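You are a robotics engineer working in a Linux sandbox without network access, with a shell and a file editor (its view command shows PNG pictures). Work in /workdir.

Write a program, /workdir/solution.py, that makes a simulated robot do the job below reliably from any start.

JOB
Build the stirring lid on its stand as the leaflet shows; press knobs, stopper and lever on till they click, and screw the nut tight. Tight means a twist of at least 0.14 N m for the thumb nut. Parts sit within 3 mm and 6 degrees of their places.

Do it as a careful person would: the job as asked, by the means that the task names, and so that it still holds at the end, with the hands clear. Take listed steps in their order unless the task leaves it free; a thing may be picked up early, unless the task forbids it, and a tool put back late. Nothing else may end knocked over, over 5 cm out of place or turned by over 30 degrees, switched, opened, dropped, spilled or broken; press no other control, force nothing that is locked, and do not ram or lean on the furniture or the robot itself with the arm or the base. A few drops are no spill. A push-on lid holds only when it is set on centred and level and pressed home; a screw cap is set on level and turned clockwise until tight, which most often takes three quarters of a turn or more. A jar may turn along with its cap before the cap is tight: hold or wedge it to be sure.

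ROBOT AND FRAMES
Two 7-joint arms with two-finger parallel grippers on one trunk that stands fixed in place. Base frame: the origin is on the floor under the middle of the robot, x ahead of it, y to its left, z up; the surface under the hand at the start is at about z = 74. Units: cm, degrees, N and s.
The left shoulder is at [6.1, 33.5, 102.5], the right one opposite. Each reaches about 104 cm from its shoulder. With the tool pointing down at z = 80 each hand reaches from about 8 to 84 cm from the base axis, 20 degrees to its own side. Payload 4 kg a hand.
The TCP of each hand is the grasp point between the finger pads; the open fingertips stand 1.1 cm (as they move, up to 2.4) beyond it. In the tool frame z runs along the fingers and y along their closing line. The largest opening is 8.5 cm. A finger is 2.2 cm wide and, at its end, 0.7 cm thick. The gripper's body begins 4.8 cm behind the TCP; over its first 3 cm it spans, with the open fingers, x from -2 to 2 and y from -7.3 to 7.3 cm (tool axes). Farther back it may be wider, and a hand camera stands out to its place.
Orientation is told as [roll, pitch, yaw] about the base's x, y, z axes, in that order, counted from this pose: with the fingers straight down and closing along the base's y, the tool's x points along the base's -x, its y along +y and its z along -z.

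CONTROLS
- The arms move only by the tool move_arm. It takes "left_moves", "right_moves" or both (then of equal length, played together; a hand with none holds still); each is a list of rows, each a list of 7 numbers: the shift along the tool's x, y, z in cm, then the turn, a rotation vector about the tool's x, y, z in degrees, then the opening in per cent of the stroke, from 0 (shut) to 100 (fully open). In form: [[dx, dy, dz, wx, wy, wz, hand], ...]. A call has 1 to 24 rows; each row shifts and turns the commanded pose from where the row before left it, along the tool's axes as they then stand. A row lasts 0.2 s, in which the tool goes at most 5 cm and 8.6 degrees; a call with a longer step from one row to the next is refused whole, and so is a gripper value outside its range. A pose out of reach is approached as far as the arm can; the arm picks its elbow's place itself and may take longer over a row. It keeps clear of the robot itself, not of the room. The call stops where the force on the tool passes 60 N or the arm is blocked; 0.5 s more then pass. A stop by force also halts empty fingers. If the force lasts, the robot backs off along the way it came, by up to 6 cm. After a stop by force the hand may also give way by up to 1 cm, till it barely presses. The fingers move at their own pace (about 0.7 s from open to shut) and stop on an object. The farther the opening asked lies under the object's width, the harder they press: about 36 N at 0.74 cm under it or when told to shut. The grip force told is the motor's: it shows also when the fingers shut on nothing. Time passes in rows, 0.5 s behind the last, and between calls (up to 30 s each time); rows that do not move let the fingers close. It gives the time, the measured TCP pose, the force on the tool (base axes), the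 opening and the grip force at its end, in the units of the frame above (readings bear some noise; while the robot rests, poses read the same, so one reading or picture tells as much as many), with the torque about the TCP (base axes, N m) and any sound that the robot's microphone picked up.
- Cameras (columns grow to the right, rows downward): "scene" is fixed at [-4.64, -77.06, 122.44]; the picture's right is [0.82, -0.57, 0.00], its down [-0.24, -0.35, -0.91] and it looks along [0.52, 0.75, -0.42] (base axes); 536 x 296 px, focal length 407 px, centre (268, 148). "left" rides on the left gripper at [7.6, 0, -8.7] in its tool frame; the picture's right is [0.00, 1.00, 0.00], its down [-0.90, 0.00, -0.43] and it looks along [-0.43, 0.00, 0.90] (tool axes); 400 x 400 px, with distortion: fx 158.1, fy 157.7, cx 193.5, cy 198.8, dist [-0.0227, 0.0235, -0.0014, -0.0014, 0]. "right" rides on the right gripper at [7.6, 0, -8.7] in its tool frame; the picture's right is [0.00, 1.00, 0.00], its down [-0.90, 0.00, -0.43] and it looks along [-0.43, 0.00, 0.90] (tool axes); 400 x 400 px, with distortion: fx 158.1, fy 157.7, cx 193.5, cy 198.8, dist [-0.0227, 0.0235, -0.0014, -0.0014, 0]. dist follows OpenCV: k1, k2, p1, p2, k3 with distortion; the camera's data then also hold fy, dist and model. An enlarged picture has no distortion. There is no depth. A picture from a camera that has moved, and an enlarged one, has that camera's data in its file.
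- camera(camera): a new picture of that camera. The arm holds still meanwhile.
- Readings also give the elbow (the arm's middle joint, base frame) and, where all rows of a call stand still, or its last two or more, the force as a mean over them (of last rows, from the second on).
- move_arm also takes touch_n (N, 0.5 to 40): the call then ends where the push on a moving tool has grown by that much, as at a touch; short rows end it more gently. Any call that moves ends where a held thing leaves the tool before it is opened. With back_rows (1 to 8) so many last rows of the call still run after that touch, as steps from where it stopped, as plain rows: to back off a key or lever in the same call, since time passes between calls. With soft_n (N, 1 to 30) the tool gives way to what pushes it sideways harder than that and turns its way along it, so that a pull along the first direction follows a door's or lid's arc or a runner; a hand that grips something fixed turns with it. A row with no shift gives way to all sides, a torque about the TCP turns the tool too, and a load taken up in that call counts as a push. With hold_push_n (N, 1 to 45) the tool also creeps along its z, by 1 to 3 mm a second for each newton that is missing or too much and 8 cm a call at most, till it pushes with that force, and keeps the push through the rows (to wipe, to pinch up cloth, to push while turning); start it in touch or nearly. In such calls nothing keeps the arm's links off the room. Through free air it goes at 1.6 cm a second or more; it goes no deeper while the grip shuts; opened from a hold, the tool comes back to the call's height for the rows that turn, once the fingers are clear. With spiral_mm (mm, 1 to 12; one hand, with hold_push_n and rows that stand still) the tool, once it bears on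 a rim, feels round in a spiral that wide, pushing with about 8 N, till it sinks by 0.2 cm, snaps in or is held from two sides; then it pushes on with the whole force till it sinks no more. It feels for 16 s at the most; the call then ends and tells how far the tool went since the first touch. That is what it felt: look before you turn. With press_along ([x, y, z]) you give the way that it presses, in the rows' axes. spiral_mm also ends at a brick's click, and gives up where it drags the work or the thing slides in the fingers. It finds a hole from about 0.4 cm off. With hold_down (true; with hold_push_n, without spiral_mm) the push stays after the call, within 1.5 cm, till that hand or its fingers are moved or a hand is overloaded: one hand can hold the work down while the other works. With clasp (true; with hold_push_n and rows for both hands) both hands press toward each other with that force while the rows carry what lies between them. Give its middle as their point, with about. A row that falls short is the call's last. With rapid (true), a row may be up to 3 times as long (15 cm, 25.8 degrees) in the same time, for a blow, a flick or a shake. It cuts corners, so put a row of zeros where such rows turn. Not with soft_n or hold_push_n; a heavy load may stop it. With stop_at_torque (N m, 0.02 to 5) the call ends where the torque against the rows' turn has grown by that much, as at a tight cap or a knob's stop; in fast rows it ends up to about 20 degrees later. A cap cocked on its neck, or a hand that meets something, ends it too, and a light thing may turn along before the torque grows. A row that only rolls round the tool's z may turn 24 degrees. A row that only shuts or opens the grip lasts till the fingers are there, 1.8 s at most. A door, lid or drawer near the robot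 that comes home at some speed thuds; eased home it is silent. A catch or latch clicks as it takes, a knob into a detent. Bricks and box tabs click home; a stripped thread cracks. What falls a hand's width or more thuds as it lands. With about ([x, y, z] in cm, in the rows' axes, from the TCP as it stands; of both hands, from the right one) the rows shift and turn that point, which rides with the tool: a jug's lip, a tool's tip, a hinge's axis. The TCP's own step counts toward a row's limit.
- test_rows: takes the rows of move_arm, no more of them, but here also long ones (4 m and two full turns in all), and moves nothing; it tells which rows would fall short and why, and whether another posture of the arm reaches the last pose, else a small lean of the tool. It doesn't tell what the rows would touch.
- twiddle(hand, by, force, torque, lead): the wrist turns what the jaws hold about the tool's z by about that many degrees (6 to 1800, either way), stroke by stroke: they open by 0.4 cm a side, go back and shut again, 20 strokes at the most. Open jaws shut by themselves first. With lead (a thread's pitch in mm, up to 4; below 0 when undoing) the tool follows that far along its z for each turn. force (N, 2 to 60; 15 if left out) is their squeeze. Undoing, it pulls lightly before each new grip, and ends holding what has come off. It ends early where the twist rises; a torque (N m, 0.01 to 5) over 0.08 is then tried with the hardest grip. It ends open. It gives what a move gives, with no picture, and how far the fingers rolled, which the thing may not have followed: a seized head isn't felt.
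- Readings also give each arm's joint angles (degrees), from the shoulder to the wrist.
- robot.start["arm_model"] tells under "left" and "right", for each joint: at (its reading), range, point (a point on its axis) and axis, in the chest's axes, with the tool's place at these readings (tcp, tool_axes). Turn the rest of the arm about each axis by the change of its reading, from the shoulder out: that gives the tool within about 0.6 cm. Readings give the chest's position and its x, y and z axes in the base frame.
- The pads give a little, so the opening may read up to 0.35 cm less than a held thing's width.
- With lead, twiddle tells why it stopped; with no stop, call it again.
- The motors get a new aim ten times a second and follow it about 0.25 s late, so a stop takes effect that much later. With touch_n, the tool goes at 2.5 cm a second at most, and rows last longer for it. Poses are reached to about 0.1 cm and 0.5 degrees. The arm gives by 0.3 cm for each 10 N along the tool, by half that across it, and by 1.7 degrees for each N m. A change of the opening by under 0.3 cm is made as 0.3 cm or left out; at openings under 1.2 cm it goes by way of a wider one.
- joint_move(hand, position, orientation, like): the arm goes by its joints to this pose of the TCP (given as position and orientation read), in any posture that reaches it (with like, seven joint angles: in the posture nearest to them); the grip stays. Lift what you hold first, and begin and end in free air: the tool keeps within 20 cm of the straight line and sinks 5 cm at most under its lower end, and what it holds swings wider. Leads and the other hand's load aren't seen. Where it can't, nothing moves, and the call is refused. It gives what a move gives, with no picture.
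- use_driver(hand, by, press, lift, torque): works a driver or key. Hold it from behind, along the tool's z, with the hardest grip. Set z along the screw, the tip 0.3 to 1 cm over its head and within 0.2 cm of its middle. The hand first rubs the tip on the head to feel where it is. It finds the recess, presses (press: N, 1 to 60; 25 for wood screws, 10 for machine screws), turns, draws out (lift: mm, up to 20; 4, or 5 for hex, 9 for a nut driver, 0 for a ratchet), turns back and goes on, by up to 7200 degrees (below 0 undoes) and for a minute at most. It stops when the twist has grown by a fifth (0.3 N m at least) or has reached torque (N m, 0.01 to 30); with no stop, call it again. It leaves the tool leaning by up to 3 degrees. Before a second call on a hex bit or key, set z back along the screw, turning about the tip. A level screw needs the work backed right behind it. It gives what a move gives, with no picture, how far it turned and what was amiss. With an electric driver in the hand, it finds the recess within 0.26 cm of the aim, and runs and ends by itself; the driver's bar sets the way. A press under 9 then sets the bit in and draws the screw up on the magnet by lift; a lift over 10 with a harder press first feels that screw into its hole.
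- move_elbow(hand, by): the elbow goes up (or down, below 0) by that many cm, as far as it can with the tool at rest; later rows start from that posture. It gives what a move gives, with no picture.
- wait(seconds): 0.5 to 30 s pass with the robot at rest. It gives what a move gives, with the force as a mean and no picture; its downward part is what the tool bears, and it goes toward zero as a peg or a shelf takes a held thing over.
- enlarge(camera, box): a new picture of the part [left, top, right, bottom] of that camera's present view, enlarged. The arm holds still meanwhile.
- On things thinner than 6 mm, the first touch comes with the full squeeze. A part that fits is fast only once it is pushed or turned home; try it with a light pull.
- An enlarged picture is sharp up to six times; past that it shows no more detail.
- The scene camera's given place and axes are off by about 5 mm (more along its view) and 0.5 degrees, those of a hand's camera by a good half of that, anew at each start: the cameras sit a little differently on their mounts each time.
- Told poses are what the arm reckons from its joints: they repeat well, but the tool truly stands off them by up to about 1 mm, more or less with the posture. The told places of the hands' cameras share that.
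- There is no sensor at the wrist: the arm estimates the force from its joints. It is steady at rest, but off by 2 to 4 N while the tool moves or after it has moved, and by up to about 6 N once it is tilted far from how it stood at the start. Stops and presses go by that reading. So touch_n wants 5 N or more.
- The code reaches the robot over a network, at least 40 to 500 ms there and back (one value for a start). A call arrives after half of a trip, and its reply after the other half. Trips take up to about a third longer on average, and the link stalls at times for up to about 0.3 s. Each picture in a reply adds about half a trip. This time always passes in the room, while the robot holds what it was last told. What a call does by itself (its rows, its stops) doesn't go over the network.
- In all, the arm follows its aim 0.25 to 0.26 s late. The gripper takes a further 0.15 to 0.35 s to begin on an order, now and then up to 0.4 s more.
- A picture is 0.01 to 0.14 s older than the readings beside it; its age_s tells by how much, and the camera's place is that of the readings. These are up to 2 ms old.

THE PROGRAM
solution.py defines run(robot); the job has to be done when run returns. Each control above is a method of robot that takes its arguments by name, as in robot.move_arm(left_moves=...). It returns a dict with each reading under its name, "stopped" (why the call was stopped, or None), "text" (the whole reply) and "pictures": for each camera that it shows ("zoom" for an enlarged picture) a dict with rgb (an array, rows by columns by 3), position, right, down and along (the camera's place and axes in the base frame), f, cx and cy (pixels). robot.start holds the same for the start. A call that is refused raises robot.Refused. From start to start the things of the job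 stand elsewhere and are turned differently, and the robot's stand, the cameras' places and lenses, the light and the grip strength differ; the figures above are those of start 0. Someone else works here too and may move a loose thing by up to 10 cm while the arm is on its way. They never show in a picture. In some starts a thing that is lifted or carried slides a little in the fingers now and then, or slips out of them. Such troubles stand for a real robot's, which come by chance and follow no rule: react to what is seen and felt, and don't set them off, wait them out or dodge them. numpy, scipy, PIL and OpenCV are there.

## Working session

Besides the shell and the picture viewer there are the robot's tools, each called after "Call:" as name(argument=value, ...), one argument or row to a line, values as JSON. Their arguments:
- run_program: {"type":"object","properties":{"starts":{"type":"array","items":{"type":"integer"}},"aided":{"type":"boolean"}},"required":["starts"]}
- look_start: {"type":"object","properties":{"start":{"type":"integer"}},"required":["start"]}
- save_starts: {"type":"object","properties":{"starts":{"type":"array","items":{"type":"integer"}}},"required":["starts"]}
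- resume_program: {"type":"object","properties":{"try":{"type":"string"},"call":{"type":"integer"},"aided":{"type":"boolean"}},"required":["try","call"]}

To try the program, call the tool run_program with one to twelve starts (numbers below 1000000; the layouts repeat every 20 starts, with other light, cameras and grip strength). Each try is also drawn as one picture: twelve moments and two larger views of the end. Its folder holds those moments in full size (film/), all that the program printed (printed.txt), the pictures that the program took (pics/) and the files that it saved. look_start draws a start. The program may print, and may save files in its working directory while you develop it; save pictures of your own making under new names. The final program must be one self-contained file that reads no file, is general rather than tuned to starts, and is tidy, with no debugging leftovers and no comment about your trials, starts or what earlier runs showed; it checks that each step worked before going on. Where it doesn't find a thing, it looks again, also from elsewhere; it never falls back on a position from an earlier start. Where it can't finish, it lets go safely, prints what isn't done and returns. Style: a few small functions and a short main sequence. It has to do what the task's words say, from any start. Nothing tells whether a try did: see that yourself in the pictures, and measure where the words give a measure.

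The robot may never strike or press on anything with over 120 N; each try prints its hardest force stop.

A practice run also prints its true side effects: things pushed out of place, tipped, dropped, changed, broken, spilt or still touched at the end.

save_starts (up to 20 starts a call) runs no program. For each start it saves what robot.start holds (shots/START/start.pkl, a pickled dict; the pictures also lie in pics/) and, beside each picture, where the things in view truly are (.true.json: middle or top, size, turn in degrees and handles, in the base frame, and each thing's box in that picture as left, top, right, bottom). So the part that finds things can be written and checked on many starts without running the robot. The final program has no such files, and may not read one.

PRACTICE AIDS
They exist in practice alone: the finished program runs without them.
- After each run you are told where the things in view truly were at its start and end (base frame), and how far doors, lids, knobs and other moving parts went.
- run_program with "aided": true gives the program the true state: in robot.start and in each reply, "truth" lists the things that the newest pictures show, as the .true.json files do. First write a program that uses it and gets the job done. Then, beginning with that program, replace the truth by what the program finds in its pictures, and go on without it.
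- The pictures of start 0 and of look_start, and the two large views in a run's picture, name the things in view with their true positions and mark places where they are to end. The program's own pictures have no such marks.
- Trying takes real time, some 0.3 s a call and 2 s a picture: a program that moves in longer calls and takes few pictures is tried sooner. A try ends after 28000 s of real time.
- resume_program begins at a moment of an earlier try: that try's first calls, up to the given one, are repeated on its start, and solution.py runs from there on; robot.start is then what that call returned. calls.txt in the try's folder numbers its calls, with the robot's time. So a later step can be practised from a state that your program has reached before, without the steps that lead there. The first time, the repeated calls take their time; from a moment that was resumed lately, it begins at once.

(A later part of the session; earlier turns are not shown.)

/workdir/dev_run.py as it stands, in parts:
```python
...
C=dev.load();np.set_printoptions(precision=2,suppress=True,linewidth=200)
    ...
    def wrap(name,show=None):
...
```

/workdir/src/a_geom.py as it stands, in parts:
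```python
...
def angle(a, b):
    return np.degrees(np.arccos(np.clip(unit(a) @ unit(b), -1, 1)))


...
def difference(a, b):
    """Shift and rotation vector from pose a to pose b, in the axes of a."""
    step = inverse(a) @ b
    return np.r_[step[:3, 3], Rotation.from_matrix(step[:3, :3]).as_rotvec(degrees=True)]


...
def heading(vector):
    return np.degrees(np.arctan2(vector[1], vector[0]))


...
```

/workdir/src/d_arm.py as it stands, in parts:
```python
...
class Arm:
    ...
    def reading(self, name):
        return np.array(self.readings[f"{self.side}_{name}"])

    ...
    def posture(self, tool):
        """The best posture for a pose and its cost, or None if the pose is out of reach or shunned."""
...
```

Call:
run_program(
  starts=[39,40,41,42,43,44],
)

```text
start 39: the program ran to its end; ended at 1775 s after 1079 calls; force stops 0; side effects: none; picture: runs/041_start39/film.png
truly, at the start (base frame, cm): stirring paddle middle [52.3, 15.9, 81.9], turned -88.0 degrees; pouring lid middle [37.4, 25.0, 76.6], turned -35.0 degrees; spout shutter middle [42.5, -19.7, 76.4], turned -117.0 degrees; short spring middle [45.3, -25.8, 75.8], turned 57.0 degrees; link frame middle [51.9, 26.7, 76.3], turned -88.0 degrees; shaft seal middle [33.2, -25.5, 75.6], turned 19.0 degrees; long spring middle [39.6, -23.8, 76.1], turned -7.0 degrees; thrust washer middle [47.4, -17.7, 76.1], turned -90.0 degrees; drive bar middle [52.4, -20.0, 75.7], turned -90.0 degrees; clamp knob middle [36.0, -14.6, 75.9], turned 39.0 degrees; clamp knob middle [47.8, -21.0, 75.9], turned 89.0 degrees; clamp knob middle [49.1, -25.9, 75.9], turned -138.0 degrees; clamp knob middle [36.4, -35.2, 75.9], turned -19.0 degrees; vent stopper middle [34.0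, -19.5, 75.8], turned 126.0 degrees; thumb lever middle [52.4, -31.0, 76.7], turned -90.0 degrees; thumb nut middle [33.1, -31.4, 76.0], turned -180.0 degrees
truly, at the end (base frame, cm): stirring paddle middle [47.9, -0.9, 81.8], turned -89.0 degrees; pouring lid middle [47.8, -3.5, 82.9], turned -90.0 degrees; spout shutter middle [47.9, 3.2, 84.5], turned 89.0 degrees; short spring middle [47.8, -10.1, 84.0], turned 31.0 degrees; link frame middle [47.9, -1.2, 85.4], turned -91.0 degrees; shaft seal middle [47.8, -0.8, 84.0], turned -57.0 degrees; long spring middle [47.8, -0.8, 85.3], turned -8.0 degrees; thrust washer middle [47.9, -0.8, 86.4], turned -26.0 degrees; drive bar middle [47.9, -0.8, 87.1], turned -90.0 degrees; clamp knob middle [44.0, -3.9, 83.8], turned 64.0 degrees; clamp knob middle [44.0, 2.1, 83.8], turned 131.0 degrees; clamp knob middle [51.6, 2.1, 83.8], turned -129.0 degrees; clamp knob middle [51.6, -3.9, 83.8], turned -110.0 degrees; vent stopper middle [51.4, -0.9, 83.9], turned 119.0 degrees; thumb lever middle [47.8, -8.0, 84.3], turned -90.0 degrees; thumb nut middle [47.9, -0.8, 88.5], turned 172.0 degrees
Trying again, as the hand does not get to a pose.
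Trying again, as the knob is not where it was.

start 40: the program ran to its end; ended at 3263 s after 2198 calls; force stops 0; side effects: none; picture: runs/041_start40/film.png
truly, at the start (base frame, cm): stirring paddle middle [52.0, 27.0, 81.9], turned -90.0 degrees; pouring lid middle [37.8, 28.7, 76.6], turned -100.0 degrees; spout shutter middle [47.4, -17.9, 76.4], turned -90.0 degrees; short spring middle [39.4, -18.8, 75.8], turned -166.0 degrees; link frame middle [52.0, 37.8, 76.3], turned -90.0 degrees; shaft seal middle [41.9, -12.7, 75.6], turned -90.0 degrees; long spring middle [45.9, -24.2, 76.1], turned -135.0 degrees; thrust washer middle [47.4, -12.7, 76.1], turned -90.0 degrees; drive bar middle [53.4, -13.2, 75.7], turned -123.0 degrees; clamp knob middle [34.9, -7.1, 75.0], turned 96.0 degrees; clamp knob middle [42.4, -16.4, 75.9], turned 35.0 degrees; clamp knob middle [36.4, -23.1, 76.2], turned -90.0 degrees; clamp knob middle [31.2, -29.6, 74.7], turned 162.0 degrees; vent stopper middle [52.4, -36.7, 74.7], turned -90.0 degrees; thumb lever middle [52.4, -26.0, 76.7], turned -90.0 degrees; thumb nut middle [34.9, -17.4, 76.0], turned -65.0 degrees
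truly, at the end (base frame, cm): stirring paddle middle [47.9, 4.1, 81.8], turned -90.0 degrees; pouring lid middle [48.0, 1.4, 82.9], turned -90.0 degrees; spout shutter middle [47.9, 8.1, 84.5], turned -90.0 degrees; short spring middle [48.1, -5.1, 84.0], turned 125.0 degrees; link frame middle [47.9, 3.9, 83.7], turned -125.0 degrees; shaft seal middle [47.9, 4.1, 84.0], turned -120.0 degrees; long spring middle [47.8, 4.1, 85.3], turned -137.0 degrees; thrust washer middle [47.4, -12.7, 76.1], turned -90.0 degrees; drive bar middle [53.4, -13.2, 75.7], turned -123.0 degrees; clamp knob middle [51.8, 1.1, 83.8], turned 100.0 degrees; clamp knob middle [44.2, 7.1, 83.8], turned 72.0 degrees; clamp knob middle [51.8, 7.1, 83.8], turned -133.0 degrees; clamp knob middle [44.2, 1.1, 83.8], turned -113.0 degrees; vent stopper middle [51.6, 4.1, 83.9], turned -157.0 degrees; thumb lever middle [48.0, -3.0, 84.3], turned -90.0 degrees; thumb nut middle [34.9, -17.4, 76.0], turned -65.0 degrees
Trying again, as the link frame slipped in the fingers.
Trying again, as the link frame is not to be seen.
Trying again, as the link frame is not to be seen.
Trying again, as the link frame is not to be seen.
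Trying again, as the link frame is not to be seen.
Trying again, as the link frame is not to be seen.
Trying again, as the link frame is not to be seen.
Trying again, as the link frame is not to be seen.
Stopped, as the link frame does not get to its place. Not fitted: link frame, washer, drive bar, thumb nut.

start 41: the program ran to its end; ended at 3767 s after 1810 calls; force stops 0; side effects: none; picture: runs/041_start41/film.png
truly, at the start (base frame, cm): stirring paddle middle [56.9, 26.1, 81.9], turned -91.0 degrees; pouring lid middle [45.2, 34.4, 76.6], turned 99.0 degrees; spout shutter middle [52.4, -12.9, 76.4], turned -90.0 degrees; short spring middle [44.7, -17.7, 75.8], turned 149.0 degrees; link frame middle [57.1, 36.9, 76.3], turned -91.0 degrees; shaft seal middle [43.2, -26.3, 75.6], turned 99.0 degrees; long spring middle [44.4, -13.9, 76.1], turned -135.0 degrees; thrust washer middle [52.4, -7.7, 76.1], turned -90.0 degrees; drive bar middle [57.4, -10.0, 75.7], turned -90.0 degrees; clamp knob middle [47.8, -25.4, 75.9], turned -26.0 degrees; clamp knob middle [50.9, -20.4, 75.9], turned 111.0 degrees; clamp knob middle [41.4, -18.1, 76.2], turned -90.0 degrees; clamp knob middle [38.4, -25.5, 75.9], turned -174.0 degrees; vent stopper middle [38.6, -7.1, 75.8], turned 81.0 degrees; thumb lever middle [57.4, -21.0, 76.7], turned -90.0 degrees; thumb nut middle [47.2, -7.3, 76.0], turned -41.0 degrees
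truly, at the end (base frame, cm): stirring paddle middle [57.5, 29.6, 81.9], turned -97.0 degrees; pouring lid middle [45.3, 36.6, 76.6], turned 103.0 degrees; spout shutter middle [52.4, -12.9, 76.4], turned -90.0 degrees; short spring middle [44.7, -17.7, 75.8], turned 149.0 degrees; link frame middle [57.0, 40.2, 76.3], turned -87.0 degrees; shaft seal middle [43.2, -26.3, 75.6], turned 99.0 degrees; long spring middle [44.4, -13.9, 76.1], turned -135.0 degrees; thrust washer middle [52.4, -7.7, 76.1], turned -90.0 degrees; drive bar middle [57.4, -10.0, 75.7], turned -90.0 degrees; clamp knob middle [47.8, -25.4, 75.9], turned -26.0 degrees; clamp knob middle [50.9, -20.4, 75.9], turned 111.0 degrees; clamp knob middle [41.4, -18.1, 76.2], turned -90.0 degrees; clamp knob middle [38.4, -25.5, 75.9], turned -174.0 degrees; vent stopper middle [38.6, -7.1, 75.8], turned 81.0 degrees; thumb lever middle [57.4, -21.0, 76.7], turned -90.0 degrees; thumb nut middle [47.2, -7.3, 76.0], turned -41.0 degrees
Trying again, as the hand does not get to a pose.
Trying again, as the paddle is not to be seen.
Trying again, as the paddle is not to be seen.
Trying again, as the paddle lies where it cannot be taken.
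Trying again, as the paddle is not to be seen.
Trying again, as the paddle is not to be seen.
Trying again, as the paddle is not to be seen.
Trying again, as the paddle is not to be seen.
Stopped, as the paddle does not get to its place. Not fitted: paddle, lid, knob, knob, knob, knob, stopper, shutter, short spring, lever, seal, long spring, link frame, washer, drive bar, thumb nut.

start 42: the program ran to its end; ended at 1769 s after 983 calls; force stops 0; side effects: none; picture: runs/041_start42/film.png
truly, at the start (base frame, cm): stirring paddle middle [55.6, 35.1, 81.9], turned -89.0 degrees; pouring lid middle [43.5, 40.2, 76.6], turned -89.0 degrees; spout shutter middle [52.4, -2.9, 76.4], turned -90.0 degrees; short spring middle [50.0, -10.7, 75.8], turned -61.0 degrees; link frame middle [55.3, 45.9, 76.3], turned -89.0 degrees; shaft seal middle [46.9, 2.3, 75.6], turned -90.0 degrees; long spring middle [45.0, -5.2, 76.1], turned 76.0 degrees; thrust washer middle [52.4, 2.3, 76.1], turned -90.0 degrees; drive bar middle [57.4, 0.0, 75.7], turned -90.0 degrees; clamp knob middle [46.7, 6.5, 75.0], turned -27.0 degrees; clamp knob middle [41.4, -2.9, 76.2], turned -90.0 degrees; clamp knob middle [41.7, -11.4, 75.9], turned -3.0 degrees; clamp knob middle [35.5, -14.1, 74.7], turned -139.0 degrees; vent stopper middle [53.8, -12.6, 75.8], turned -46.0 degrees; thumb lever middle [57.4, -11.0, 76.7], turned -90.0 degrees; thumb nut middle [46.9, -13.3, 76.0], turned -90.0 degrees
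truly, at the end (base frame, cm): stirring paddle middle [52.9, 19.0, 81.8], turned -89.0 degrees; pouring lid middle [52.8, 16.3, 82.9], turned -90.0 degrees; spout shutter middle [52.8, 23.0, 84.5], turned -90.0 degrees; short spring middle [52.9, 9.8, 84.0], turned -51.0 degrees; link frame middle [52.9, 18.7, 85.4], turned 91.0 degrees; shaft seal middle [52.8, 19.0, 84.0], turned -66.0 degrees; long spring middle [52.8, 19.0, 85.3], turned 118.0 degrees; thrust washer middle [52.8, 18.9, 86.4], turned 14.0 degrees; drive bar middle [52.8, 18.9, 87.1], turned -90.0 degrees; clamp knob middle [56.6, 16.0, 83.8], turned -109.0 degrees; clamp knob middle [56.6, 22.0, 83.8], turned -132.0 degrees; clamp knob middle [49.0, 15.9, 83.8], turned -47.0 degrees; clamp knob middle [49.0, 21.9, 83.8], turned 88.0 degrees; vent stopper middle [56.4, 19.0, 83.9], turned -81.0 degrees; thumb lever middle [52.8, 11.9, 84.3], turned -91.0 degrees; thumb nut middle [52.8, 19.0, 88.5], turned -61.0 degrees
Trying again, as the lid is not where it was.

start 43: the program ran to its end; ended at 3358 s after 1722 calls; force stops 0; side effects: none; picture: runs/041_start43/film.png
truly, at the start (base frame, cm): stirring paddle middle [50.3, 24.7, 81.9], turned -87.0 degrees; pouring lid middle [35.7, 21.1, 76.6], turned -174.0 degrees; spout shutter middle [47.8, -23.2, 76.4], turned 14.0 degrees; short spring middle [48.7, -19.5, 75.8], turned -133.0 degrees; link frame middle [49.8, 35.4, 76.3], turned -87.0 degrees; shaft seal middle [33.2, -16.4, 75.6], turned -96.0 degrees; long spring middle [43.1, -16.7, 76.1], turned -179.0 degrees; thrust washer middle [47.4, -12.7, 76.1], turned -90.0 degrees; drive bar middle [52.4, -15.0, 75.7], turned -90.0 degrees; clamp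 knob middle [36.1, -21.9, 75.9], turned 3.0 degrees; clamp knob middle [47.9, -16.4, 75.9], turned -5.0 degrees; clamp knob middle [38.1, -26.8, 75.9], turned -64.0 degrees; clamp knob middle [40.4, -10.7, 75.9], turned -83.0 degrees; vent stopper middle [38.6, -31.6, 75.8], turned 154.0 degrees; thumb lever middle [52.4, -26.0, 76.7], turned -90.0 degrees; thumb nut middle [45.7, -32.7, 75.4], turned 176.0 degrees
truly, at the end (base frame, cm): stirring paddle middle [38.5, 4.6, 79.0], turned 98.0 degrees; pouring lid middle [36.8, 22.8, 76.6], turned -177.0 degrees; spout shutter middle [47.8, -23.2, 76.4], turned 14.0 degrees; short spring middle [48.7, -19.5, 75.8], turned -133.0 degrees; link frame middle [51.2, 37.0, 76.3], turned -88.0 degrees; shaft seal middle [33.2, -16.4, 75.6], turned -96.0 degrees; long spring middle [43.1, -16.7, 76.1], turned -179.0 degrees; thrust washer middle [47.4, -12.7, 76.1], turned -90.0 degrees; drive bar middle [52.4, -15.0, 75.7], turned -90.0 degrees; clamp knob middle [36.1, -21.9, 75.9], turned 3.0 degrees; clamp knob middle [47.9, -16.4, 75.9], turned -5.0 degrees; clamp knob middle [38.1, -26.8, 75.9], turned -64.0 degrees; clamp knob middle [40.4, -10.7, 75.9], turned -83.0 degrees; vent stopper middle [38.6, -31.6, 75.8], turned 154.0 degrees; thumb lever middle [52.4, -26.0, 76.7], turned -90.0 degrees; thumb nut middle [45.7, -32.7, 75.4], turned 176.0 degrees
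Trying again, as the hand does not get to a pose.
Trying again, as the paddle is not to be seen.
Trying again, as the paddle is not to be seen.
Trying again, as the paddle is not to be seen.
Trying again, as the paddle is not to be seen.
Trying again, as the paddle is not to be seen.
Trying again, as the paddle is not to be seen.
Trying again, as the paddle is not to be seen.
Stopped, as the paddle does not get to its place. Not fitted: paddle, lid, knob, knob, knob, knob, stopper, shutter, short spring, lever, seal, long spring, link frame, washer, drive bar, thumb nut.

start 44: the program ran to its end; ended at 1961 s after 1074 calls; force stops 0; side effects: none; picture: runs/041_start44/film.png
truly, at the start (base frame, cm): stirring paddle middle [51.4, 21.1, 81.9], turned -86.0 degrees; pouring lid middle [37.8, 30.1, 76.6], turned -5.0 degrees; spout shutter middle [47.9, -19.2, 76.4], turned 31.0 degrees; short spring middle [45.1, -24.2, 75.8], turned -45.0 degrees; link frame middle [50.6, 31.9, 76.3], turned -86.0 degrees; shaft seal middle [34.0, -33.5, 74.4], turned 14.0 degrees; long spring middle [39.6, -16.0, 76.1], turned 162.0 degrees; thrust washer middle [47.4, -12.7, 76.1], turned -90.0 degrees; drive bar middle [52.4, -15.0, 75.7], turned -90.0 degrees; clamp knob middle [40.8, -11.1, 75.9], turned 22.0 degrees; clamp knob middle [36.5, -19.3, 75.9], turned -82.0 degrees; clamp knob middle [48.7, -23.9, 75.9], turned 90.0 degrees; clamp knob middle [36.4, -21.8, 75.9], turned 168.0 degrees; vent stopper middle [58.6, -30.6, 74.6], turned 41.0 degrees; thumb lever middle [52.4, -26.0, 76.7], turned -90.0 degrees; thumb nut middle [28.4, -24.9, 74.8], turned 80.0 degrees
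truly, at the end (base frame, cm): stirring paddle middle [47.9, 3.9, 81.8], turned -89.0 degrees; pouring lid middle [47.8, 1.3, 82.9], turned -89.0 degrees; spout shutter middle [47.8, 8.0, 84.5], turned 91.0 degrees; short spring middle [47.8, -5.2, 84.0], turned -29.0 degrees; link frame middle [47.9, 3.6, 85.4], turned -89.0 degrees; shaft seal middle [47.8, 3.9, 84.0], turned 79.0 degrees; long spring middle [47.8, 3.9, 85.3], turned -164.0 degrees; thrust washer middle [47.8, 3.9, 86.4], turned -47.0 degrees; drive bar middle [47.8, 4.0, 87.1], turned -89.0 degrees; clamp knob middle [44.0, 6.9, 83.8], turned -147.0 degrees; clamp knob middle [51.6, 1.0, 83.8], turned -148.0 degrees; clamp knob middle [51.6, 7.0, 83.8], turned 148.0 degrees; clamp knob middle [44.0, 0.9, 83.8], turned -61.0 degrees; vent stopper middle [51.4, 4.0, 83.9], turned 70.0 degrees; thumb lever middle [47.9, -3.2, 84.3], turned -89.0 degrees; thumb nut middle [47.8, 3.9, 88.5], turned 71.0 degrees
Trying again, as the hand does not get to a pose.
```

View /workdir/runs/041_start41/film.png

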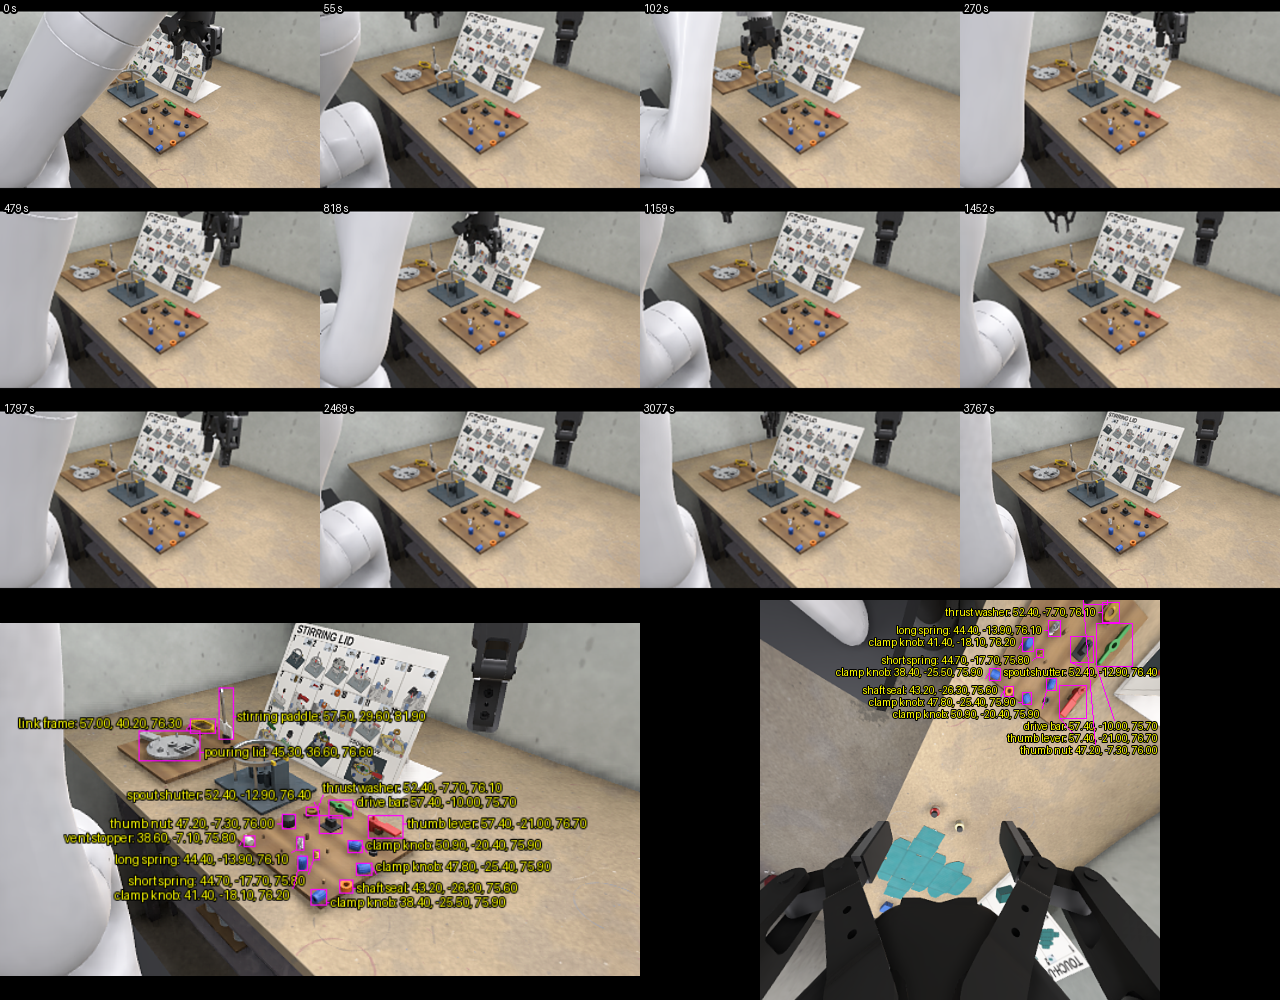

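```bash
cd /workdir; head -150 runs/041_start41/calls.txt | cut -c1-170 | sed -n 85,150p; cat stub.py; cat dev_run.py; cat cfg.py
```

```text
85 146.2 s enlarge
86 146.7 s enlarge
87 147.2 s enlarge
88 147.7 s enlarge
89 148.2 s enlarge
90 148.7 s enlarge
91 174.6 s move_arm
92 177.5 s joint_move
93 178.8 s move_arm
94 179.1 s enlarge
95 181.2 s move_arm
96 181.5 s enlarge
97 183.8 s move_arm
98 184.1 s enlarge
99 216.1 s move_arm
100 220.7 s joint_move
101 225.2 s joint_move
102 226.4 s move_arm
103 229.5 s joint_move
104 232.5 s joint_move
105 233.7 s move_arm
106 236.8 s joint_move
107 239.8 s joint_move
108 241.0 s move_arm
109 242.5 s move_arm
110 247.0 s joint_move
111 250.9 s joint_move
112 254.8 s joint_move
113 256.1 s move_arm
114 256.4 s enlarge
115 256.9 s enlarge
116 257.4 s enlarge
117 257.9 s enlarge
118 258.4 s enlarge
119 258.9 s enlarge
120 261.0 s move_arm
121 261.4 s enlarge
122 261.9 s enlarge
123 262.4 s enlarge
124 262.9 s enlarge
125 263.4 s enlarge
126 263.9 s enlarge
127 266.8 s move_arm
128 269.6 s joint_move
129 271.7 s joint_move
130 273.7 s move_arm
131 274.0 s enlarge
132 274.5 s enlarge
133 275.0 s enlarge
134 275.5 s enlarge
135 276.0 s enlarge
136 276.5 s enlarge
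137 278.6 s move_arm
138 278.9 s enlarge
139 279.4 s enlarge
140 279.9 s enlarge
141 280.4 s enlarge
142 280.9 s enlarge
143 281.4 s enlarge
144 306.1 s move_arm
145 309.1 s joint_move
146 310.3 s move_arm
147 310.6 s enlarge
148 312.9 s move_arm
149 313.2 s enlarge
150 315.3 s move_arm
import sys; sys.path.insert(0,'/workdir')
from dev_run import run
"""dev harness: traces, state snapshots; config in cfg.py (RESUME=(run, seat index), UNTIL)"""
import dev,numpy as np,os,pickle,time,functools,traceback,cfg
C=dev.load();np.set_printoptions(precision=2,suppress=True,linewidth=200)
K=dev.kinds(C);SH={id(k.shape):n for n,k in K.items()};TN={getattr(C,v).name:k for k,v in dev.NAMES.items()}
def ps(T,shape=None):
    m=T[:3,3] if shape is None else C.apply(T,shape.middle)
    return '%s t%.1f y%.1f'%(m,C.angle(T[:3,2],C.Z),C.heading(T[:3,0]))
def desc(p):
    if not p: return None
    a,b=p.start.part@p.grasp,p.end.part@p.grasp
    return '%s %.1f w%.1f pick(%.1f tilt %.0f yaw %.0f o%.1f) place(%.1f tilt %.0f yaw %.0f o%.1f) end tilt %.0f'%(p.arm.side[0],p.cost,p.width,p.start.cost,C.angle(a[:3,2],-C.Z),C.heading(-a[:3,0]),p.start.opening,p.end.cost,C.angle(b[:3,2],-C.Z),C.heading(-b[:3,0]),p.end.opening,C.angle(p.end.part[:3,2],C.Z))
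def save(b,r,name):
    D=dict(n=r.n,table=b.table,readings={k:v for k,v in b.arms[0].readings.items() if k.startswith(('left_','right_'))},model={k:r.start[k] for k in('arm_model','chest position')},
      arms=[{k:v for k,v in vars(a).items() if k in('opening','mount','skew','balance','shunned')} for a in b.arms],things=[(t.kind.name,{k:v for k,v in vars(t).items() if k not in('kind','shape')}) for t in b.things])
    pickle.dump(D,open(f'state_{name}.pkl','wb'));print('STATE',name,'call',r.n,'cpu %.0f'%time.process_time(),file=r.log,flush=True)
def restore(r,path):
    D=pickle.load(open(path,'rb'));r.start={**r.start,**D['readings'],**D['model']};r.last.update(r.start);b=C.Bench(r);r.n=D['n'];b.table=D['table'];b.unseen=0.
    for a,d in zip(b.arms,D['arms']): vars(a).update(d)
    for n,d in D['things']: t=C.Thing(K[n]);vars(t).update(d);b.things.append(t)
    return b
FITS=[];C.ALWAYS=getattr(cfg,'ALWAYS',False)
def trace(r):
    stack=[];init=C.View.__init__
    def vinit(v,*a): init(v,*a);v.n=r.n
    C.View.__init__=vinit
    def true(name,m):
        T=[t for t in r.last.get('truth') or [] if t['name']==TN.get(name)]
        if not T: return ''
        t=min(T,key=lambda t:np.linalg.norm(t['centre']-m));return 'ERR %s true t%d y%d'%(m-t['centre'],t['tilt'],t['yaw'])
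    def wrap(name,show=None):
        f=getattr(C,name,None)
        if f is None: return
        def g(*a,**k):
            stack.append(name);old=r.tag
            if not show: r.tag=name
            try: out=f(*a,**k)
            except C.Trouble as e:
                if not getattr(e,'told',0): print('   TROUBLE',name,e,file=r.log,flush=True);e.told=1
                raise
            finally: stack.pop();r.tag=old
            if show:
                s=show(out,*a,**k)
                if s is not None: print('  ',name,s,file=r.log,flush=True)
            return out
        setattr(C,name,g)
    def sfit(out,shape,pose,views,*a,**k):
        if {'recognise','find_fixture','find_leaflet','take_stock','refit','restock','seen_in_hand'}&set(stack) or stack[-1:]==['straighten']: return None
        n=SH.get(id(shape),'?');m=C.apply(out[0],shape.middle)
        FITS.append(dict(name=n,stack=list(stack),pose=pose,views=[v.n for v in views],args=a,reach=k.get('reach'),out=out,blockers=[(SH[id(s)],p) for s,p in k.get('blockers',())],truth=[t for t in r.last.get('truth') or [] if t['name']==TN.get(n)]))
        if k.get('reach')==.1: return 'stay %.2f'%out[1]
        return '%s %.2f %s moved %s %s'%(n,out[1],ps(out[0],shape),m-C.apply(pose,shape.middle),true(n,m))
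    def shand(out,kind,pose,view):
        m=C.apply(out,kind.shape.middle);n=kind.name
        FITS.append(dict(name=n,stack=['check_hold'],pose=pose,views=[view.n],reach=.1,out=(out,0),truth=[t for t in r.last.get('truth') or [] if t['name']==TN.get(n)]))
        return '%s %s moved %s %s'%(n,ps(out,kind.shape),m-C.apply(pose,kind.shape.middle),true(n,m))
    wrap('seen_in_hand',shand);wrap('fit',sfit);wrap('refit',sfit)
    wrap('recognise',lambda out,kind,*a,**k:None if out[1]<.25 and 'survey' in stack else '%s %.2f %s %s'%(kind.name,out[1],ps(out[0],kind.shape),true(kind.name,C.apply(out[0],kind.shape.middle))))
    wrap('plan_move',lambda out,*a,**k:desc(out));wrap('fit_mount',lambda out,*a,**k:'%.2f'%out);wrap('lower',lambda out,*a,**k:'%.2f'%out);wrap('hole_shows',lambda out,*a,**k:'%.2f'%out)
    for n in cfg.TAGS: wrap(n)
    call=C.Arm.call;was={}
    def g(a,name,**k):
        out=call(a,name,**k)
        if not a.held or name=='twiddle': was.pop(a.side,None)
        elif out.get('truth'):
            m=C.apply(a.pose@a.hold,a.held.shape.middle);T=[t for t in out['truth'] if t['name']==TN[a.held.kind.name]]
            if not T: return out
            t=min(T,key=lambda t:np.linalg.norm(t['centre']-m));p=C.apply(C.inverse(a.pose),t['centre']);tilt=t['tilt']-C.angle((a.pose@a.hold)[:3,2],C.Z)
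            q=was.setdefault(a.side,(p,tilt))
            if np.linalg.norm(p-q[0])>.2 or abs(tilt-q[1])>3.5:
                print('   SLIDE',a.held.kind.name,'tool',p-q[0],'world',a.pose[:3,:3]@(p-q[0]),'tilt %.0f true t%d y%d w%.2f'%(tilt-q[1],t['tilt'],t['yaw'],a.width),file=r.log,flush=True);was[a.side]=(p,tilt)
        return out
    C.Arm.call=g
def droptest(r):
    """practice only: opens the fingers once for each part, to try the recovery"""
    rng=np.random.default_rng(int(r.start['pictures']['scene']['rgb'].sum()));S=dict(k=None);call=C.Arm.call
    def g(a,name,**k):
        out=call(a,name,**k)
        if S['k'] is not None and a.held and name in('move_arm','joint_move') and r.tag in('take','travel','insert') and not k.get('touch_n'):
            S['k']-=1
            over=np.linalg.norm((C.apply(a.pose@a.hold,a.held.shape.middle)-S['seat'])[:2])<2
            if S['k']<0 and (not over or rng.random()<.12):
                S['k']=None
                if getattr(cfg,'MID',0):
                    way=(S['seat']-C.apply(a.pose@a.hold,a.held.shape.middle))*[1,1,0]*rng.uniform(.25,.75);a.move(C.raised(a.pose,7),C.shift(*way)@C.raised(a.pose,7))
                was=a.opening;print('   DROP',a.held.kind.name,r.tag,C.apply(a.pose@a.hold,a.held.shape.middle),file=r.log)
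                a.grip(a.width+1.0);a.grip(0 if was==0 else was);raise C.Trouble('it was dropped for the test')
        return out
    C.Arm.call=g
    def arm(i,b):
        S['seat']=C.apply(b.seat_pose(C.SEATS[i]),C.SEATS[i].kind.shape.middle)
        S['k']=int(rng.choice(cfg.DROPS)) if i in cfg.DROP_SEATS else None
    return arm
def run(robot):
    r=dev.Tap(robot);trace(r);arm=droptest(r) if getattr(cfg,'DROPS',None) else None
    install=C.install;first=cfg.RESUME[1] if cfg.RESUME else 0
    class Done(Exception): pass
    def inst(b,seat):
        i=[s is seat for s in C.SEATS].index(True)
        if i<first: return
        save(b,r,i)
        if i>=cfg.UNTIL: raise Done
        print('=====',i,seat.kind.name,file=r.log)
        if arm: arm(i,b)
        try: install(b,seat)
        except C.Trouble as e:
            print('FAILED',i,e);print('   TROUBLE FAILED',e,file=r.log)
            if not arm or i<2: raise
            t=next(t for t in b.all(seat.kind) if not t.fitted);t.fitted=True
    C.install=inst;straighten=C.straighten
    C.straighten=lambda b,k:straighten(b,k) if not(k is C.LEVER and first>9 and not b.one(C.NUT).fitted) else None
    if arm: C.print=lambda *a:None
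    try:
        if cfg.RESUME: b=restore(r,'/workdir/runs/%s/state_%d.pkl'%cfg.RESUME)
        else: b=C.Bench(r);C.survey(b)
        if getattr(cfg,'EXP',None): return cfg.EXP(C,b,r)
        try: C.build(b);save(b,r,16)
        except Done: pass
        for a in b.arms: C.park(b,a)
    except C.Trouble as e: print('trouble',e)
    except Exception: print(traceback.format_exc()[-600:])
    finally: r.save();pickle.dump(FITS,open('fits.pkl','wb'));print('cpu %.0f'%time.process_time(),file=r.log)
RESUME=None
UNTIL=2
TAGS='survey find_fixture find_leaflet take_stock search examine close_on take check_hold let_go set_down insert sight_base travel glance put_away straighten push_home plan_rough locate fetch screw_down unscrew confirm fasten restock recover'.split()
DROPS=[]
DROP_SEATS={0}
```

```bash
cd /workdir; cp stub.py solution.py; cat show.py; cat dev.py
```

```text
"""show.py run [first seat [last seat]] : condensed call log"""
import sys,re,glob
run=glob.glob('/workdir/runs/'+sys.argv[1]+'*')[-1];a=int(sys.argv[2]) if len(sys.argv)>2 else -1;b=int(sys.argv[3]) if len(sys.argv)>3 else (a if a>=0 else 99)
cur=-1
for l in open(run+'/calls.log'):
    l=l.rstrip()
    if l.startswith('====='): cur=int(l.split()[1])
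    if not a<=cur<=b: continue
    w=l.split()
    if w[0].isdigit():
        if w[2]=='enlarge' or (w[1] in('travel','survey','examine','search') and l.endswith(' ')==False and re.search(r'\] [\d.]+$',l)): continue
        l=re.sub(r'move_arm ([lr])=\((\d+),\[.*?\],([\d.]+)\)',r'\1\2',l)
    print(l[:330])
"""development helpers (not part of the solution)"""
import glob,json,pickle,time,os,sys,types
import numpy as np,cv2
def load():
    src=''.join(open(f).read() for f in sorted(glob.glob('/workdir/src/*.py')))
    open('/tmp/core_%d.py'%os.getpid(),'w').write(src)
    m=types.ModuleType('core');exec(compile(src,'/tmp/core_%d.py'%os.getpid(),'exec'),m.__dict__);return m
class Tap:
    """logs every call; keeps what is needed to rebuild the views"""
    def __init__(s,robot,n0=0):
        s._r=robot;s.start=robot.start;s.Refused=robot.Refused;s.n=n0;s.tag='';s.log=open('calls.log','w');s.more=open('more.log','w');s.meta=[];s.last=dict(robot.start)
    def __getattr__(s,name):
        def f(**kw):
            t=time.time();s.n+=1
            short={k:(v if not k.endswith('moves') else (len(v),np.round(np.sum(v,0)[:6],2).tolist(),round(v[-1][6],1))) for k,v in kw.items()}
            short=' '.join(f'{k[0] if k.endswith("moves") else k}={v}' for k,v in short.items() if k not in('position','orientation','like')).replace(', ',',')
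            try: r=getattr(s._r,name)(**kw)
            except s.Refused as e:
                print(s.n,s.tag,name,short,'REFUSED',e,file=s.log,flush=True);raise
            s.last.update(r)
            side=kw.get('hand') or kw.get('camera') or ('left' if 'left_moves' in kw else 'right')
            if name in('enlarge','camera'):
                s.meta.append(dict(n=s.n,tag=s.tag,side=side,read={k:v for k,v in s.last.items() if k.startswith(side+'_')},truth=r.get('truth')))
                print(s.n,s.tag,name,short,'%.1fs'%(time.time()-t),file=s.log,flush=True)
            else:
                extra=[l for l in r['text'].split('\n') if not l.startswith(('left_','right_','time','chest','stopped')) and 'joints allow' not in l]
                print(s.n,s.tag,name,short,'->',*[str(r.get(side+'_'+k)).replace(', ',',') for k in('position','orientation','force','gripper_width')],r['stopped'] or '',*extra,file=s.log,flush=True)
                print(s.n,r.get('time'),'%.1fs'%(time.time()-t),*[r.get(side+'_'+k) for k in('moment','grasp_force','joint angles')],file=s.more,flush=True)
            return r
        return f
    def save(s):
        pickle.dump(s.meta,open('meta.pkl','wb'))
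class FakeArm:
    def __init__(s,side): s.side=side;s.mount=np.eye(4);s.skew=np.eye(4);s.balance=np.ones(3)
def views(C,run,arms=None,lo=0,hi=1e9):
    """rebuilds the views of a run: list of views with .tag and .n"""
    arms=arms or {k:FakeArm(k) for k in('left','right')};out=[]
    M=pickle.load(open(run+'/meta.pkl','rb'))
    F=sorted(glob.glob(run+'/pics/*_zoom.json'),key=lambda f:int(os.path.basename(f).split('_')[0]))[-len(M):]
    for m,f in zip(M,F):
        f=[f]
        if m['side']=='scene' or not lo<=m['n']<=hi: continue
        p=json.load(open(f[0]));p['rgb']=cv2.imread(f[0][:-4]+'png')[...,::-1].copy()
        a=arms[m['side']];r=m['read'];T=np.eye(4)
        T[:3,:3]=C.Rotation.from_euler('xyz',r[a.side+'_orientation'],degrees=True).as_matrix()
        a.told=C.placed(T@C.DOWN,r[a.side+'_position']);a.width=r[a.side+'_gripper_width']
        v=C.View(p,a);v.tag=m['tag'];v.n=m['n'];v.truth=m.get('truth');out.append(v)
    return out,arms
def truth(s):
    th={}
    for c in ['scene','left','right']:
        for t in json.load(open(f'/workdir/shots/{s%20}/pics/000_{c}.true.json'))['things']: th[t['name'],tuple(t['centre'])]=t
    return list(th.values())
def sheet(ims,cols,name='a',scale=1.0):
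    ims=list(ims)
    while len(ims)%cols: ims.append(np.zeros_like(ims[0]))
    im=np.vstack([np.hstack(ims[i:i+cols]) for i in range(0,len(ims),cols)])
    if scale!=1: im=cv2.resize(im,None,fx=scale,fy=scale,interpolation=cv2.INTER_AREA)
    cv2.imwrite(f'/workdir/v/{name}.png',im[...,::-1] if im.ndim==3 else im)
def overlay(C,view,items,zoom=2,crop=None,allEdges=False,gamma=1.0):
    """items: (shape,pose[,colour]); crop=(world point, radius cm) -> 400x400 tile"""
    if crop is None: x0,y0,size=0,0,view.rgb.shape[1];out=size*zoom
    else:
        c=view.project(np.array(crop[0],float));r=crop[1]*view.scale(np.array(crop[0],float));x0,y0,size=c[0]-r,c[1]-r,2*r;out=200*zoom
    k=out/size
    im=cv2.warpAffine(view.rgb,np.array([[k,0,-x0*k],[0,k,-y0*k]]),(out,out),flags=cv2.INTER_CUBIC)
    if gamma!=1: im=(255*(im/255.)**gamma).astype('u1')
    for it in items:
        shape,pose=it[:2];col=it[2] if len(it)>2 else (255,0,255)
        eye=C.apply(C.inverse(pose),view.camera[:3,3])
        if allEdges:
            f=(shape.faces*C.unit(shape.points-eye)[:,None]).sum(2)<0
            i=np.flatnonzero((f[:,0]!=f[:,1])|(f.all(1)&((shape.faces[:,0]*shape.faces[:,1]).sum(1)<.85)))
            i=i[shape.entries(eye,shape.points[i]).min(1)>.998]
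        else: i=shape.outline(eye)[0]
        for p in (view.project(C.apply(pose,shape.points[i]))-[x0,y0])*k:
            if abs(p).max()<1e4: cv2.circle(im,(int(p[0]*8),int(p[1]*8)),7,col,-1,cv2.LINE_AA,3)
    return im
def rectify(C,view,pose,xs,ys,res=40,grid=True):
    """the picture seen on the plane z=0 of pose"""
    u,v=np.meshgrid(np.arange(xs[0],xs[1],1/res),np.arange(ys[1],ys[0],-1/res))
    im=cv2.remap(view.rgb,view.project(C.apply(pose,np.stack([u,v,0*u],-1))).astype('f4'),None,cv2.INTER_CUBIC)
    if grid:
        for x in range(int(np.ceil(xs[0])),int(xs[1])+1):
            for y in range(int(np.ceil(ys[0])),int(ys[1])+1):
                cv2.circle(im,(int(round((x-xs[0])*res)),int(round((ys[1]-y)*res))),1+(x%5==0 and y%5==0),(255,0,255),-1)
    return im
def bundle(C,make,p0,instances,arms=(),spans=(.4,.25,.15,.08,.06),psig=.3,spacing=.15,verbose=True,creases=True,sheen=0):
    """make(p)->pieces; instances: [pose,views,spread]; refines p, poses and the arms' mounts"""
    p=np.array(p0,float);n=len(p);ni=len(instances)
    x=np.r_[p,np.zeros(6*ni),np.concatenate([C.difference(np.eye(4),a.mount) for a in arms]) if arms else []]
    x0=np.r_[p,np.zeros(6*ni+6*len(arms))]
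    sig=np.r_[np.full(n,1.)*psig,np.concatenate([i[2] for i in instances]),np.tile([.25,.25,.4,.3,.3,.3],len(arms))]
    base=[i[0].copy() for i in instances]
    def state(x):
        for k,a in enumerate(arms): a.mount=C.stepped(np.eye(4),x[n+6*ni+6*k:][:6])
        return [C.stepped(C.placed(np.eye(4),b[:3,3]),x[n+6*k:][:6])@C.placed(b,[0,0,0]) for k,b in enumerate(base)]
    from scipy.spatial import cKDTree
    for span in spans:
        pieces=make(x[:n]);S=C.Shape(pieces,spacing,creases,sheen)
        counts=np.maximum(np.round(np.linalg.norm(np.vstack([q.edges for q in pieces])[:,1],axis=1)/spacing),1).astype(int)*(np.repeat(S.colours,[len(q.edges) for q in pieces])!='')
        al=np.concatenate([(np.arange(c)+.5)/max(c,1) for c in counts]);ei=np.repeat(np.arange(len(counts)),counts)
        def pts(p):
            e=np.vstack([q.edges for q in make(p)])[ei];return e[:,0]+al[:,None]*e[:,1]
        P0=S.points;dP=np.array([(pts(x[:n]+.01*w)-P0)/.01 for w in np.eye(n)]).reshape(n,len(P0),3);pl=x[:n].copy();tree=cKDTree(P0)
        poses=state(x);obs=[]
        for k,i in enumerate(instances):
            for v in i[1]:
                q,pix,nor,st=C.find_edges(S,poses[k],v,span,i[3](v) if len(i)>3 else ())
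                if len(q): obs.append((k,v,tree.query(q)[1],pix,nor,st*min(1,60/len(q)),np.full(len(q),max(.6*span*v.scale(poses[k][:3,3]),1))))
        def res(x):
            poses=state(x);P=P0+np.tensordot(x[:n]-pl,dP,1)
            return np.concatenate([((v.project(C.apply(poses[k],P[i]))-pix)*nor).sum(1) for k,v,i,pix,nor,_,_ in obs])
        w=np.concatenate([o[5] for o in obs]);tol=np.concatenate([o[6] for o in obs])
        x=x0+C.settle(lambda s:res(x0+s),w,tol,x-x0,sig)
    r=res(x)
    for i,T in zip(instances,state(x)): i[0]=T
    if verbose: print('inliers %.2f rms %.2f'%(np.average(abs(r)<1.5*tol,weights=w),np.sqrt(np.average(np.minimum(r*r,4),weights=w))),'p',np.round(x[:n],3).tolist())
    return x[:n]
RUNS={0:'008_start0',**{s:f'009_start{s}' for s in(1,2,4,7,11,13,14,16)}}
def getrun(C,s):
    V,arms=views(C,'/workdir/runs/'+RUNS[s])
    if os.path.exists('/workdir/mounts.pkl'):
        M=pickle.load(open('/workdir/mounts.pkl','rb'))
        for k,a in arms.items():
            if (s,k) in M: a.mount,a.balance=M[s,k]
    return V,arms
NAMES={'clamp knob':'KNOB','vent stopper':'STOPPER','spout shutter':'SHUTTER','short spring':'SHORT_SPRING','thumb lever':'LEVER','shaft seal':'SEAL','long spring':'LONG_SPRING','link frame':'LINK','thrust washer':'WASHER','drive bar':'BAR','thumb nut':'NUT','pouring lid':'LID','stirring paddle':'PADDLE'}
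def kinds(C): return {k.name:k for k in C.FIXTURES+C.PLAINEST_FIRST}
def fakebench(C,s=0):
    st=pickle.load(open(f'/workdir/shots/{s%20}/start.pkl','rb'))
    return C.Bench(types.SimpleNamespace(start=st))
def loadpano(C,run):
    D=pickle.load(open(run+'/pano.pkl','rb'));b=fakebench(C,int(run.split('start')[-1]));A={a.side:a for a in b.arms};V=[]
    for k,a in A.items(): a.mount,a.balance=D['arms'][k]
    for rgb,told,f,c,tool,w,side in D['views']:
        v=C.View(dict(rgb=rgb,right=told[:3,0],down=told[:3,1],along=told[:3,2],position=told[:3,3],f=f,cx=c[0],cy=c[1]),A[side]);v.told_tool,v.width=tool,w;V.append(v)
    b.things=[C.Thing(kinds(C)[n],p) for n,p in D['things']];b.table=b.one(C.STAND).pose[2,3]
    return b,V
```

```bash
cd /workdir; cat > cfg.py <<'E'
RESUME=None
UNTIL=1
TAGS='survey find_fixture find_leaflet take_stock search examine close_on take check_hold let_go set_down insert sight_base travel glance put_away straighten push_home plan_rough locate fetch screw_down unscrew confirm fasten restock recover'.split()
DROPS=[]
DROP_SEATS={0}
E
python - <<'E'
import re
s=open('dev_run.py').read()
if 'GOTRACE' not in s:
    s=s.replace("    for n in cfg.TAGS: wrap(n)\n","""    for n in cfg.TAGS: wrap(n)
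    go=C.go
    def go2(b,a,goal,straight=False):  # GOTRACE
        j0=a.reading('joint angles');fin=a.posture(goal);out=go(b,a,goal,straight)
        if not out: print('   GOFAIL',a.side,'goal',goal[:3,3],'tilt %.0f yaw %.0f'%(C.angle(goal[:3,2],-C.Z),C.heading(-goal[:3,0])),'miss',C.difference(a.pose,goal),'want',fin and fin[0],'from',j0,'now',a.reading('joint angles'),file=r.log,flush=True)
        if not out and getattr(cfg,'STOP_GOFAIL',0): S.append(1)
        if len(S)>=getattr(cfg,'STOP_GOFAIL',99): raise KeyError('stop')
        return out
    S=[];C.go=go2
""")
    open('dev_run.py','w').write(s)
E
echo "STOP_GOFAIL=2" >> cfg.py
```

```text
(no output)
```

Call:
run_program(
  starts=[41,43],
  aided=true,
)

```text
start 41: the program ran to its end; ended at 264 s after 126 calls; force stops 0; side effects: sl paddle is still touched; picture: runs/042_start41/film.png
truly, at the start (base frame, cm): stirring paddle middle [56.9, 26.1, 81.9], turned -91.0 degrees; pouring lid middle [45.2, 34.4, 76.6], turned 99.0 degrees; spout shutter middle [52.4, -12.9, 76.4], turned -90.0 degrees; short spring middle [44.7, -17.7, 75.8], turned 149.0 degrees; link frame middle [57.1, 36.9, 76.3], turned -91.0 degrees; shaft seal middle [43.2, -26.3, 75.6], turned 99.0 degrees; long spring middle [44.4, -13.9, 76.1], turned -135.0 degrees; thrust washer middle [52.4, -7.7, 76.1], turned -90.0 degrees; drive bar middle [57.4, -10.0, 75.7], turned -90.0 degrees; clamp knob middle [47.8, -25.4, 75.9], turned -26.0 degrees; clamp knob middle [50.9, -20.4, 75.9], turned 111.0 degrees; clamp knob middle [41.4, -18.1, 76.2], turned -90.0 degrees; clamp knob middle [38.4, -25.5, 75.9], turned -174.0 degrees; vent stopper middle [38.6, -7.1, 75.8], turned 81.0 degrees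; thumb lever middle [57.4, -21.0, 76.7], turned -90.0 degrees; thumb nut middle [47.2, -7.3, 76.0], turned -41.0 degrees
truly, at the end (base frame, cm): stirring paddle middle [57.9, 30.3, 81.9], turned -94.0 degrees; pouring lid middle [45.3, 36.8, 76.6], turned 104.0 degrees; spout shutter middle [52.4, -12.9, 76.4], turned -90.0 degrees; short spring middle [44.7, -17.7, 75.8], turned 149.0 degrees; link frame middle [56.9, 40.6, 76.3], turned -86.0 degrees; shaft seal middle [43.2, -26.3, 75.6], turned 99.0 degrees; long spring middle [44.4, -13.9, 76.1], turned -135.0 degrees; thrust washer middle [52.4, -7.7, 76.1], turned -90.0 degrees; drive bar middle [57.4, -10.0, 75.7], turned -90.0 degrees; clamp knob middle [47.8, -25.4, 75.9], turned -26.0 degrees; clamp knob middle [50.9, -20.4, 75.9], turned 111.0 degrees; clamp knob middle [41.4, -18.1, 76.2], turned -90.0 degrees; clamp knob middle [38.4, -25.5, 75.9], turned -174.0 degrees; vent stopper middle [38.6, -7.1, 75.8], turned 81.0 degrees; thumb lever middle [57.4, -21.0, 76.7], turned -90.0 degrees; thumb nut middle [47.2, -7.3, 76.0], turned -41.0 degrees
dev_run.py", line 36, in g
    try: out=f(*a,**k)
             ~^^^^^^^^
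  File "/tmp/core_10381.py", line 1054, in travel
    if not gets_to(bench, arm, goal):
           ~~~~~~~^^^^^^^^^^^^^^^^^^
  File "/tmp/core_10381.py", line 1047, in gets_to
    if go(bench, arm, goal) or (park(bench, arm) and go(bench, arm, goal)):
                                                     ~~^^^^^^^^^^^^^^^^^^
  File "/workdir/dev_run.py", line 65, in go2
    if len(S)>=getattr(cfg,'STOP_GOFAIL',99): raise KeyError('stop')
                                              ^^^^^^^^^^^^^^^^^^^^^^
KeyError: 'stop'

start 43: the program ran to its end; ended at 221 s after 113 calls; force stops 0; side effects: sl paddle is still touched; picture: runs/042_start43/film.png
truly, at the start (base frame, cm): stirring paddle middle [50.3, 24.7, 81.9], turned -87.0 degrees; pouring lid middle [35.7, 21.1, 76.6], turned -174.0 degrees; spout shutter middle [47.8, -23.2, 76.4], turned 14.0 degrees; short spring middle [48.7, -19.5, 75.8], turned -133.0 degrees; link frame middle [49.8, 35.4, 76.3], turned -87.0 degrees; shaft seal middle [33.2, -16.4, 75.6], turned -96.0 degrees; long spring middle [43.1, -16.7, 76.1], turned -179.0 degrees; thrust washer middle [47.4, -12.7, 76.1], turned -90.0 degrees; drive bar middle [52.4, -15.0, 75.7], turned -90.0 degrees; clamp knob middle [36.1, -21.9, 75.9], turned 3.0 degrees; clamp knob middle [47.9, -16.4, 75.9], turned -5.0 degrees; clamp knob middle [38.1, -26.8, 75.9], turned -64.0 degrees; clamp knob middle [40.4, -10.7, 75.9], turned -83.0 degrees; vent stopper middle [38.6, -31.6, 75.8], turned 154.0 degrees; thumb lever middle [52.4, -26.0, 76.7], turned -90.0 degrees; thumb nut middle [45.7, -32.7, 75.4], turned 176.0 degrees
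truly, at the end (base frame, cm): stirring paddle middle [51.6, 28.8, 81.9], turned -78.0 degrees; pouring lid middle [37.0, 23.7, 76.6], turned -170.0 degrees; spout shutter middle [47.8, -23.2, 76.4], turned 14.0 degrees; short spring middle [48.7, -19.5, 75.8], turned -133.0 degrees; link frame middle [50.2, 39.2, 76.3], turned -83.0 degrees; shaft seal middle [33.2, -16.4, 75.6], turned -96.0 degrees; long spring middle [43.1, -16.7, 76.1], turned -179.0 degrees; thrust washer middle [47.4, -12.7, 76.1], turned -90.0 degrees; drive bar middle [52.4, -15.0, 75.7], turned -90.0 degrees; clamp knob middle [36.1, -21.9, 75.9], turned 3.0 degrees; clamp knob middle [47.9, -16.4, 75.9], turned -5.0 degrees; clamp knob middle [38.1, -26.8, 75.9], turned -64.0 degrees; clamp knob middle [40.4, -10.7, 75.9], turned -83.0 degrees; vent stopper middle [38.6, -31.6, 75.8], turned 154.0 degrees; thumb lever middle [52.4, -26.0, 76.7], turned -90.0 degrees; thumb nut middle [45.7, -32.7, 75.4], turned 176.0 degrees
dev_run.py", line 36, in g
    try: out=f(*a,**k)
             ~^^^^^^^^
  File "/tmp/core_10373.py", line 1054, in travel
    if not gets_to(bench, arm, goal):
           ~~~~~~~^^^^^^^^^^^^^^^^^^
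  File "/tmp/core_10373.py", line 1047, in gets_to
    if go(bench, arm, goal) or (park(bench, arm) and go(bench, arm, goal)):
                                                     ~~^^^^^^^^^^^^^^^^^^
  File "/workdir/dev_run.py", line 65, in go2
    if len(S)>=getattr(cfg,'STOP_GOFAIL',99): raise KeyError('stop')
                                              ^^^^^^^^^^^^^^^^^^^^^^
KeyError: 'stop'
```

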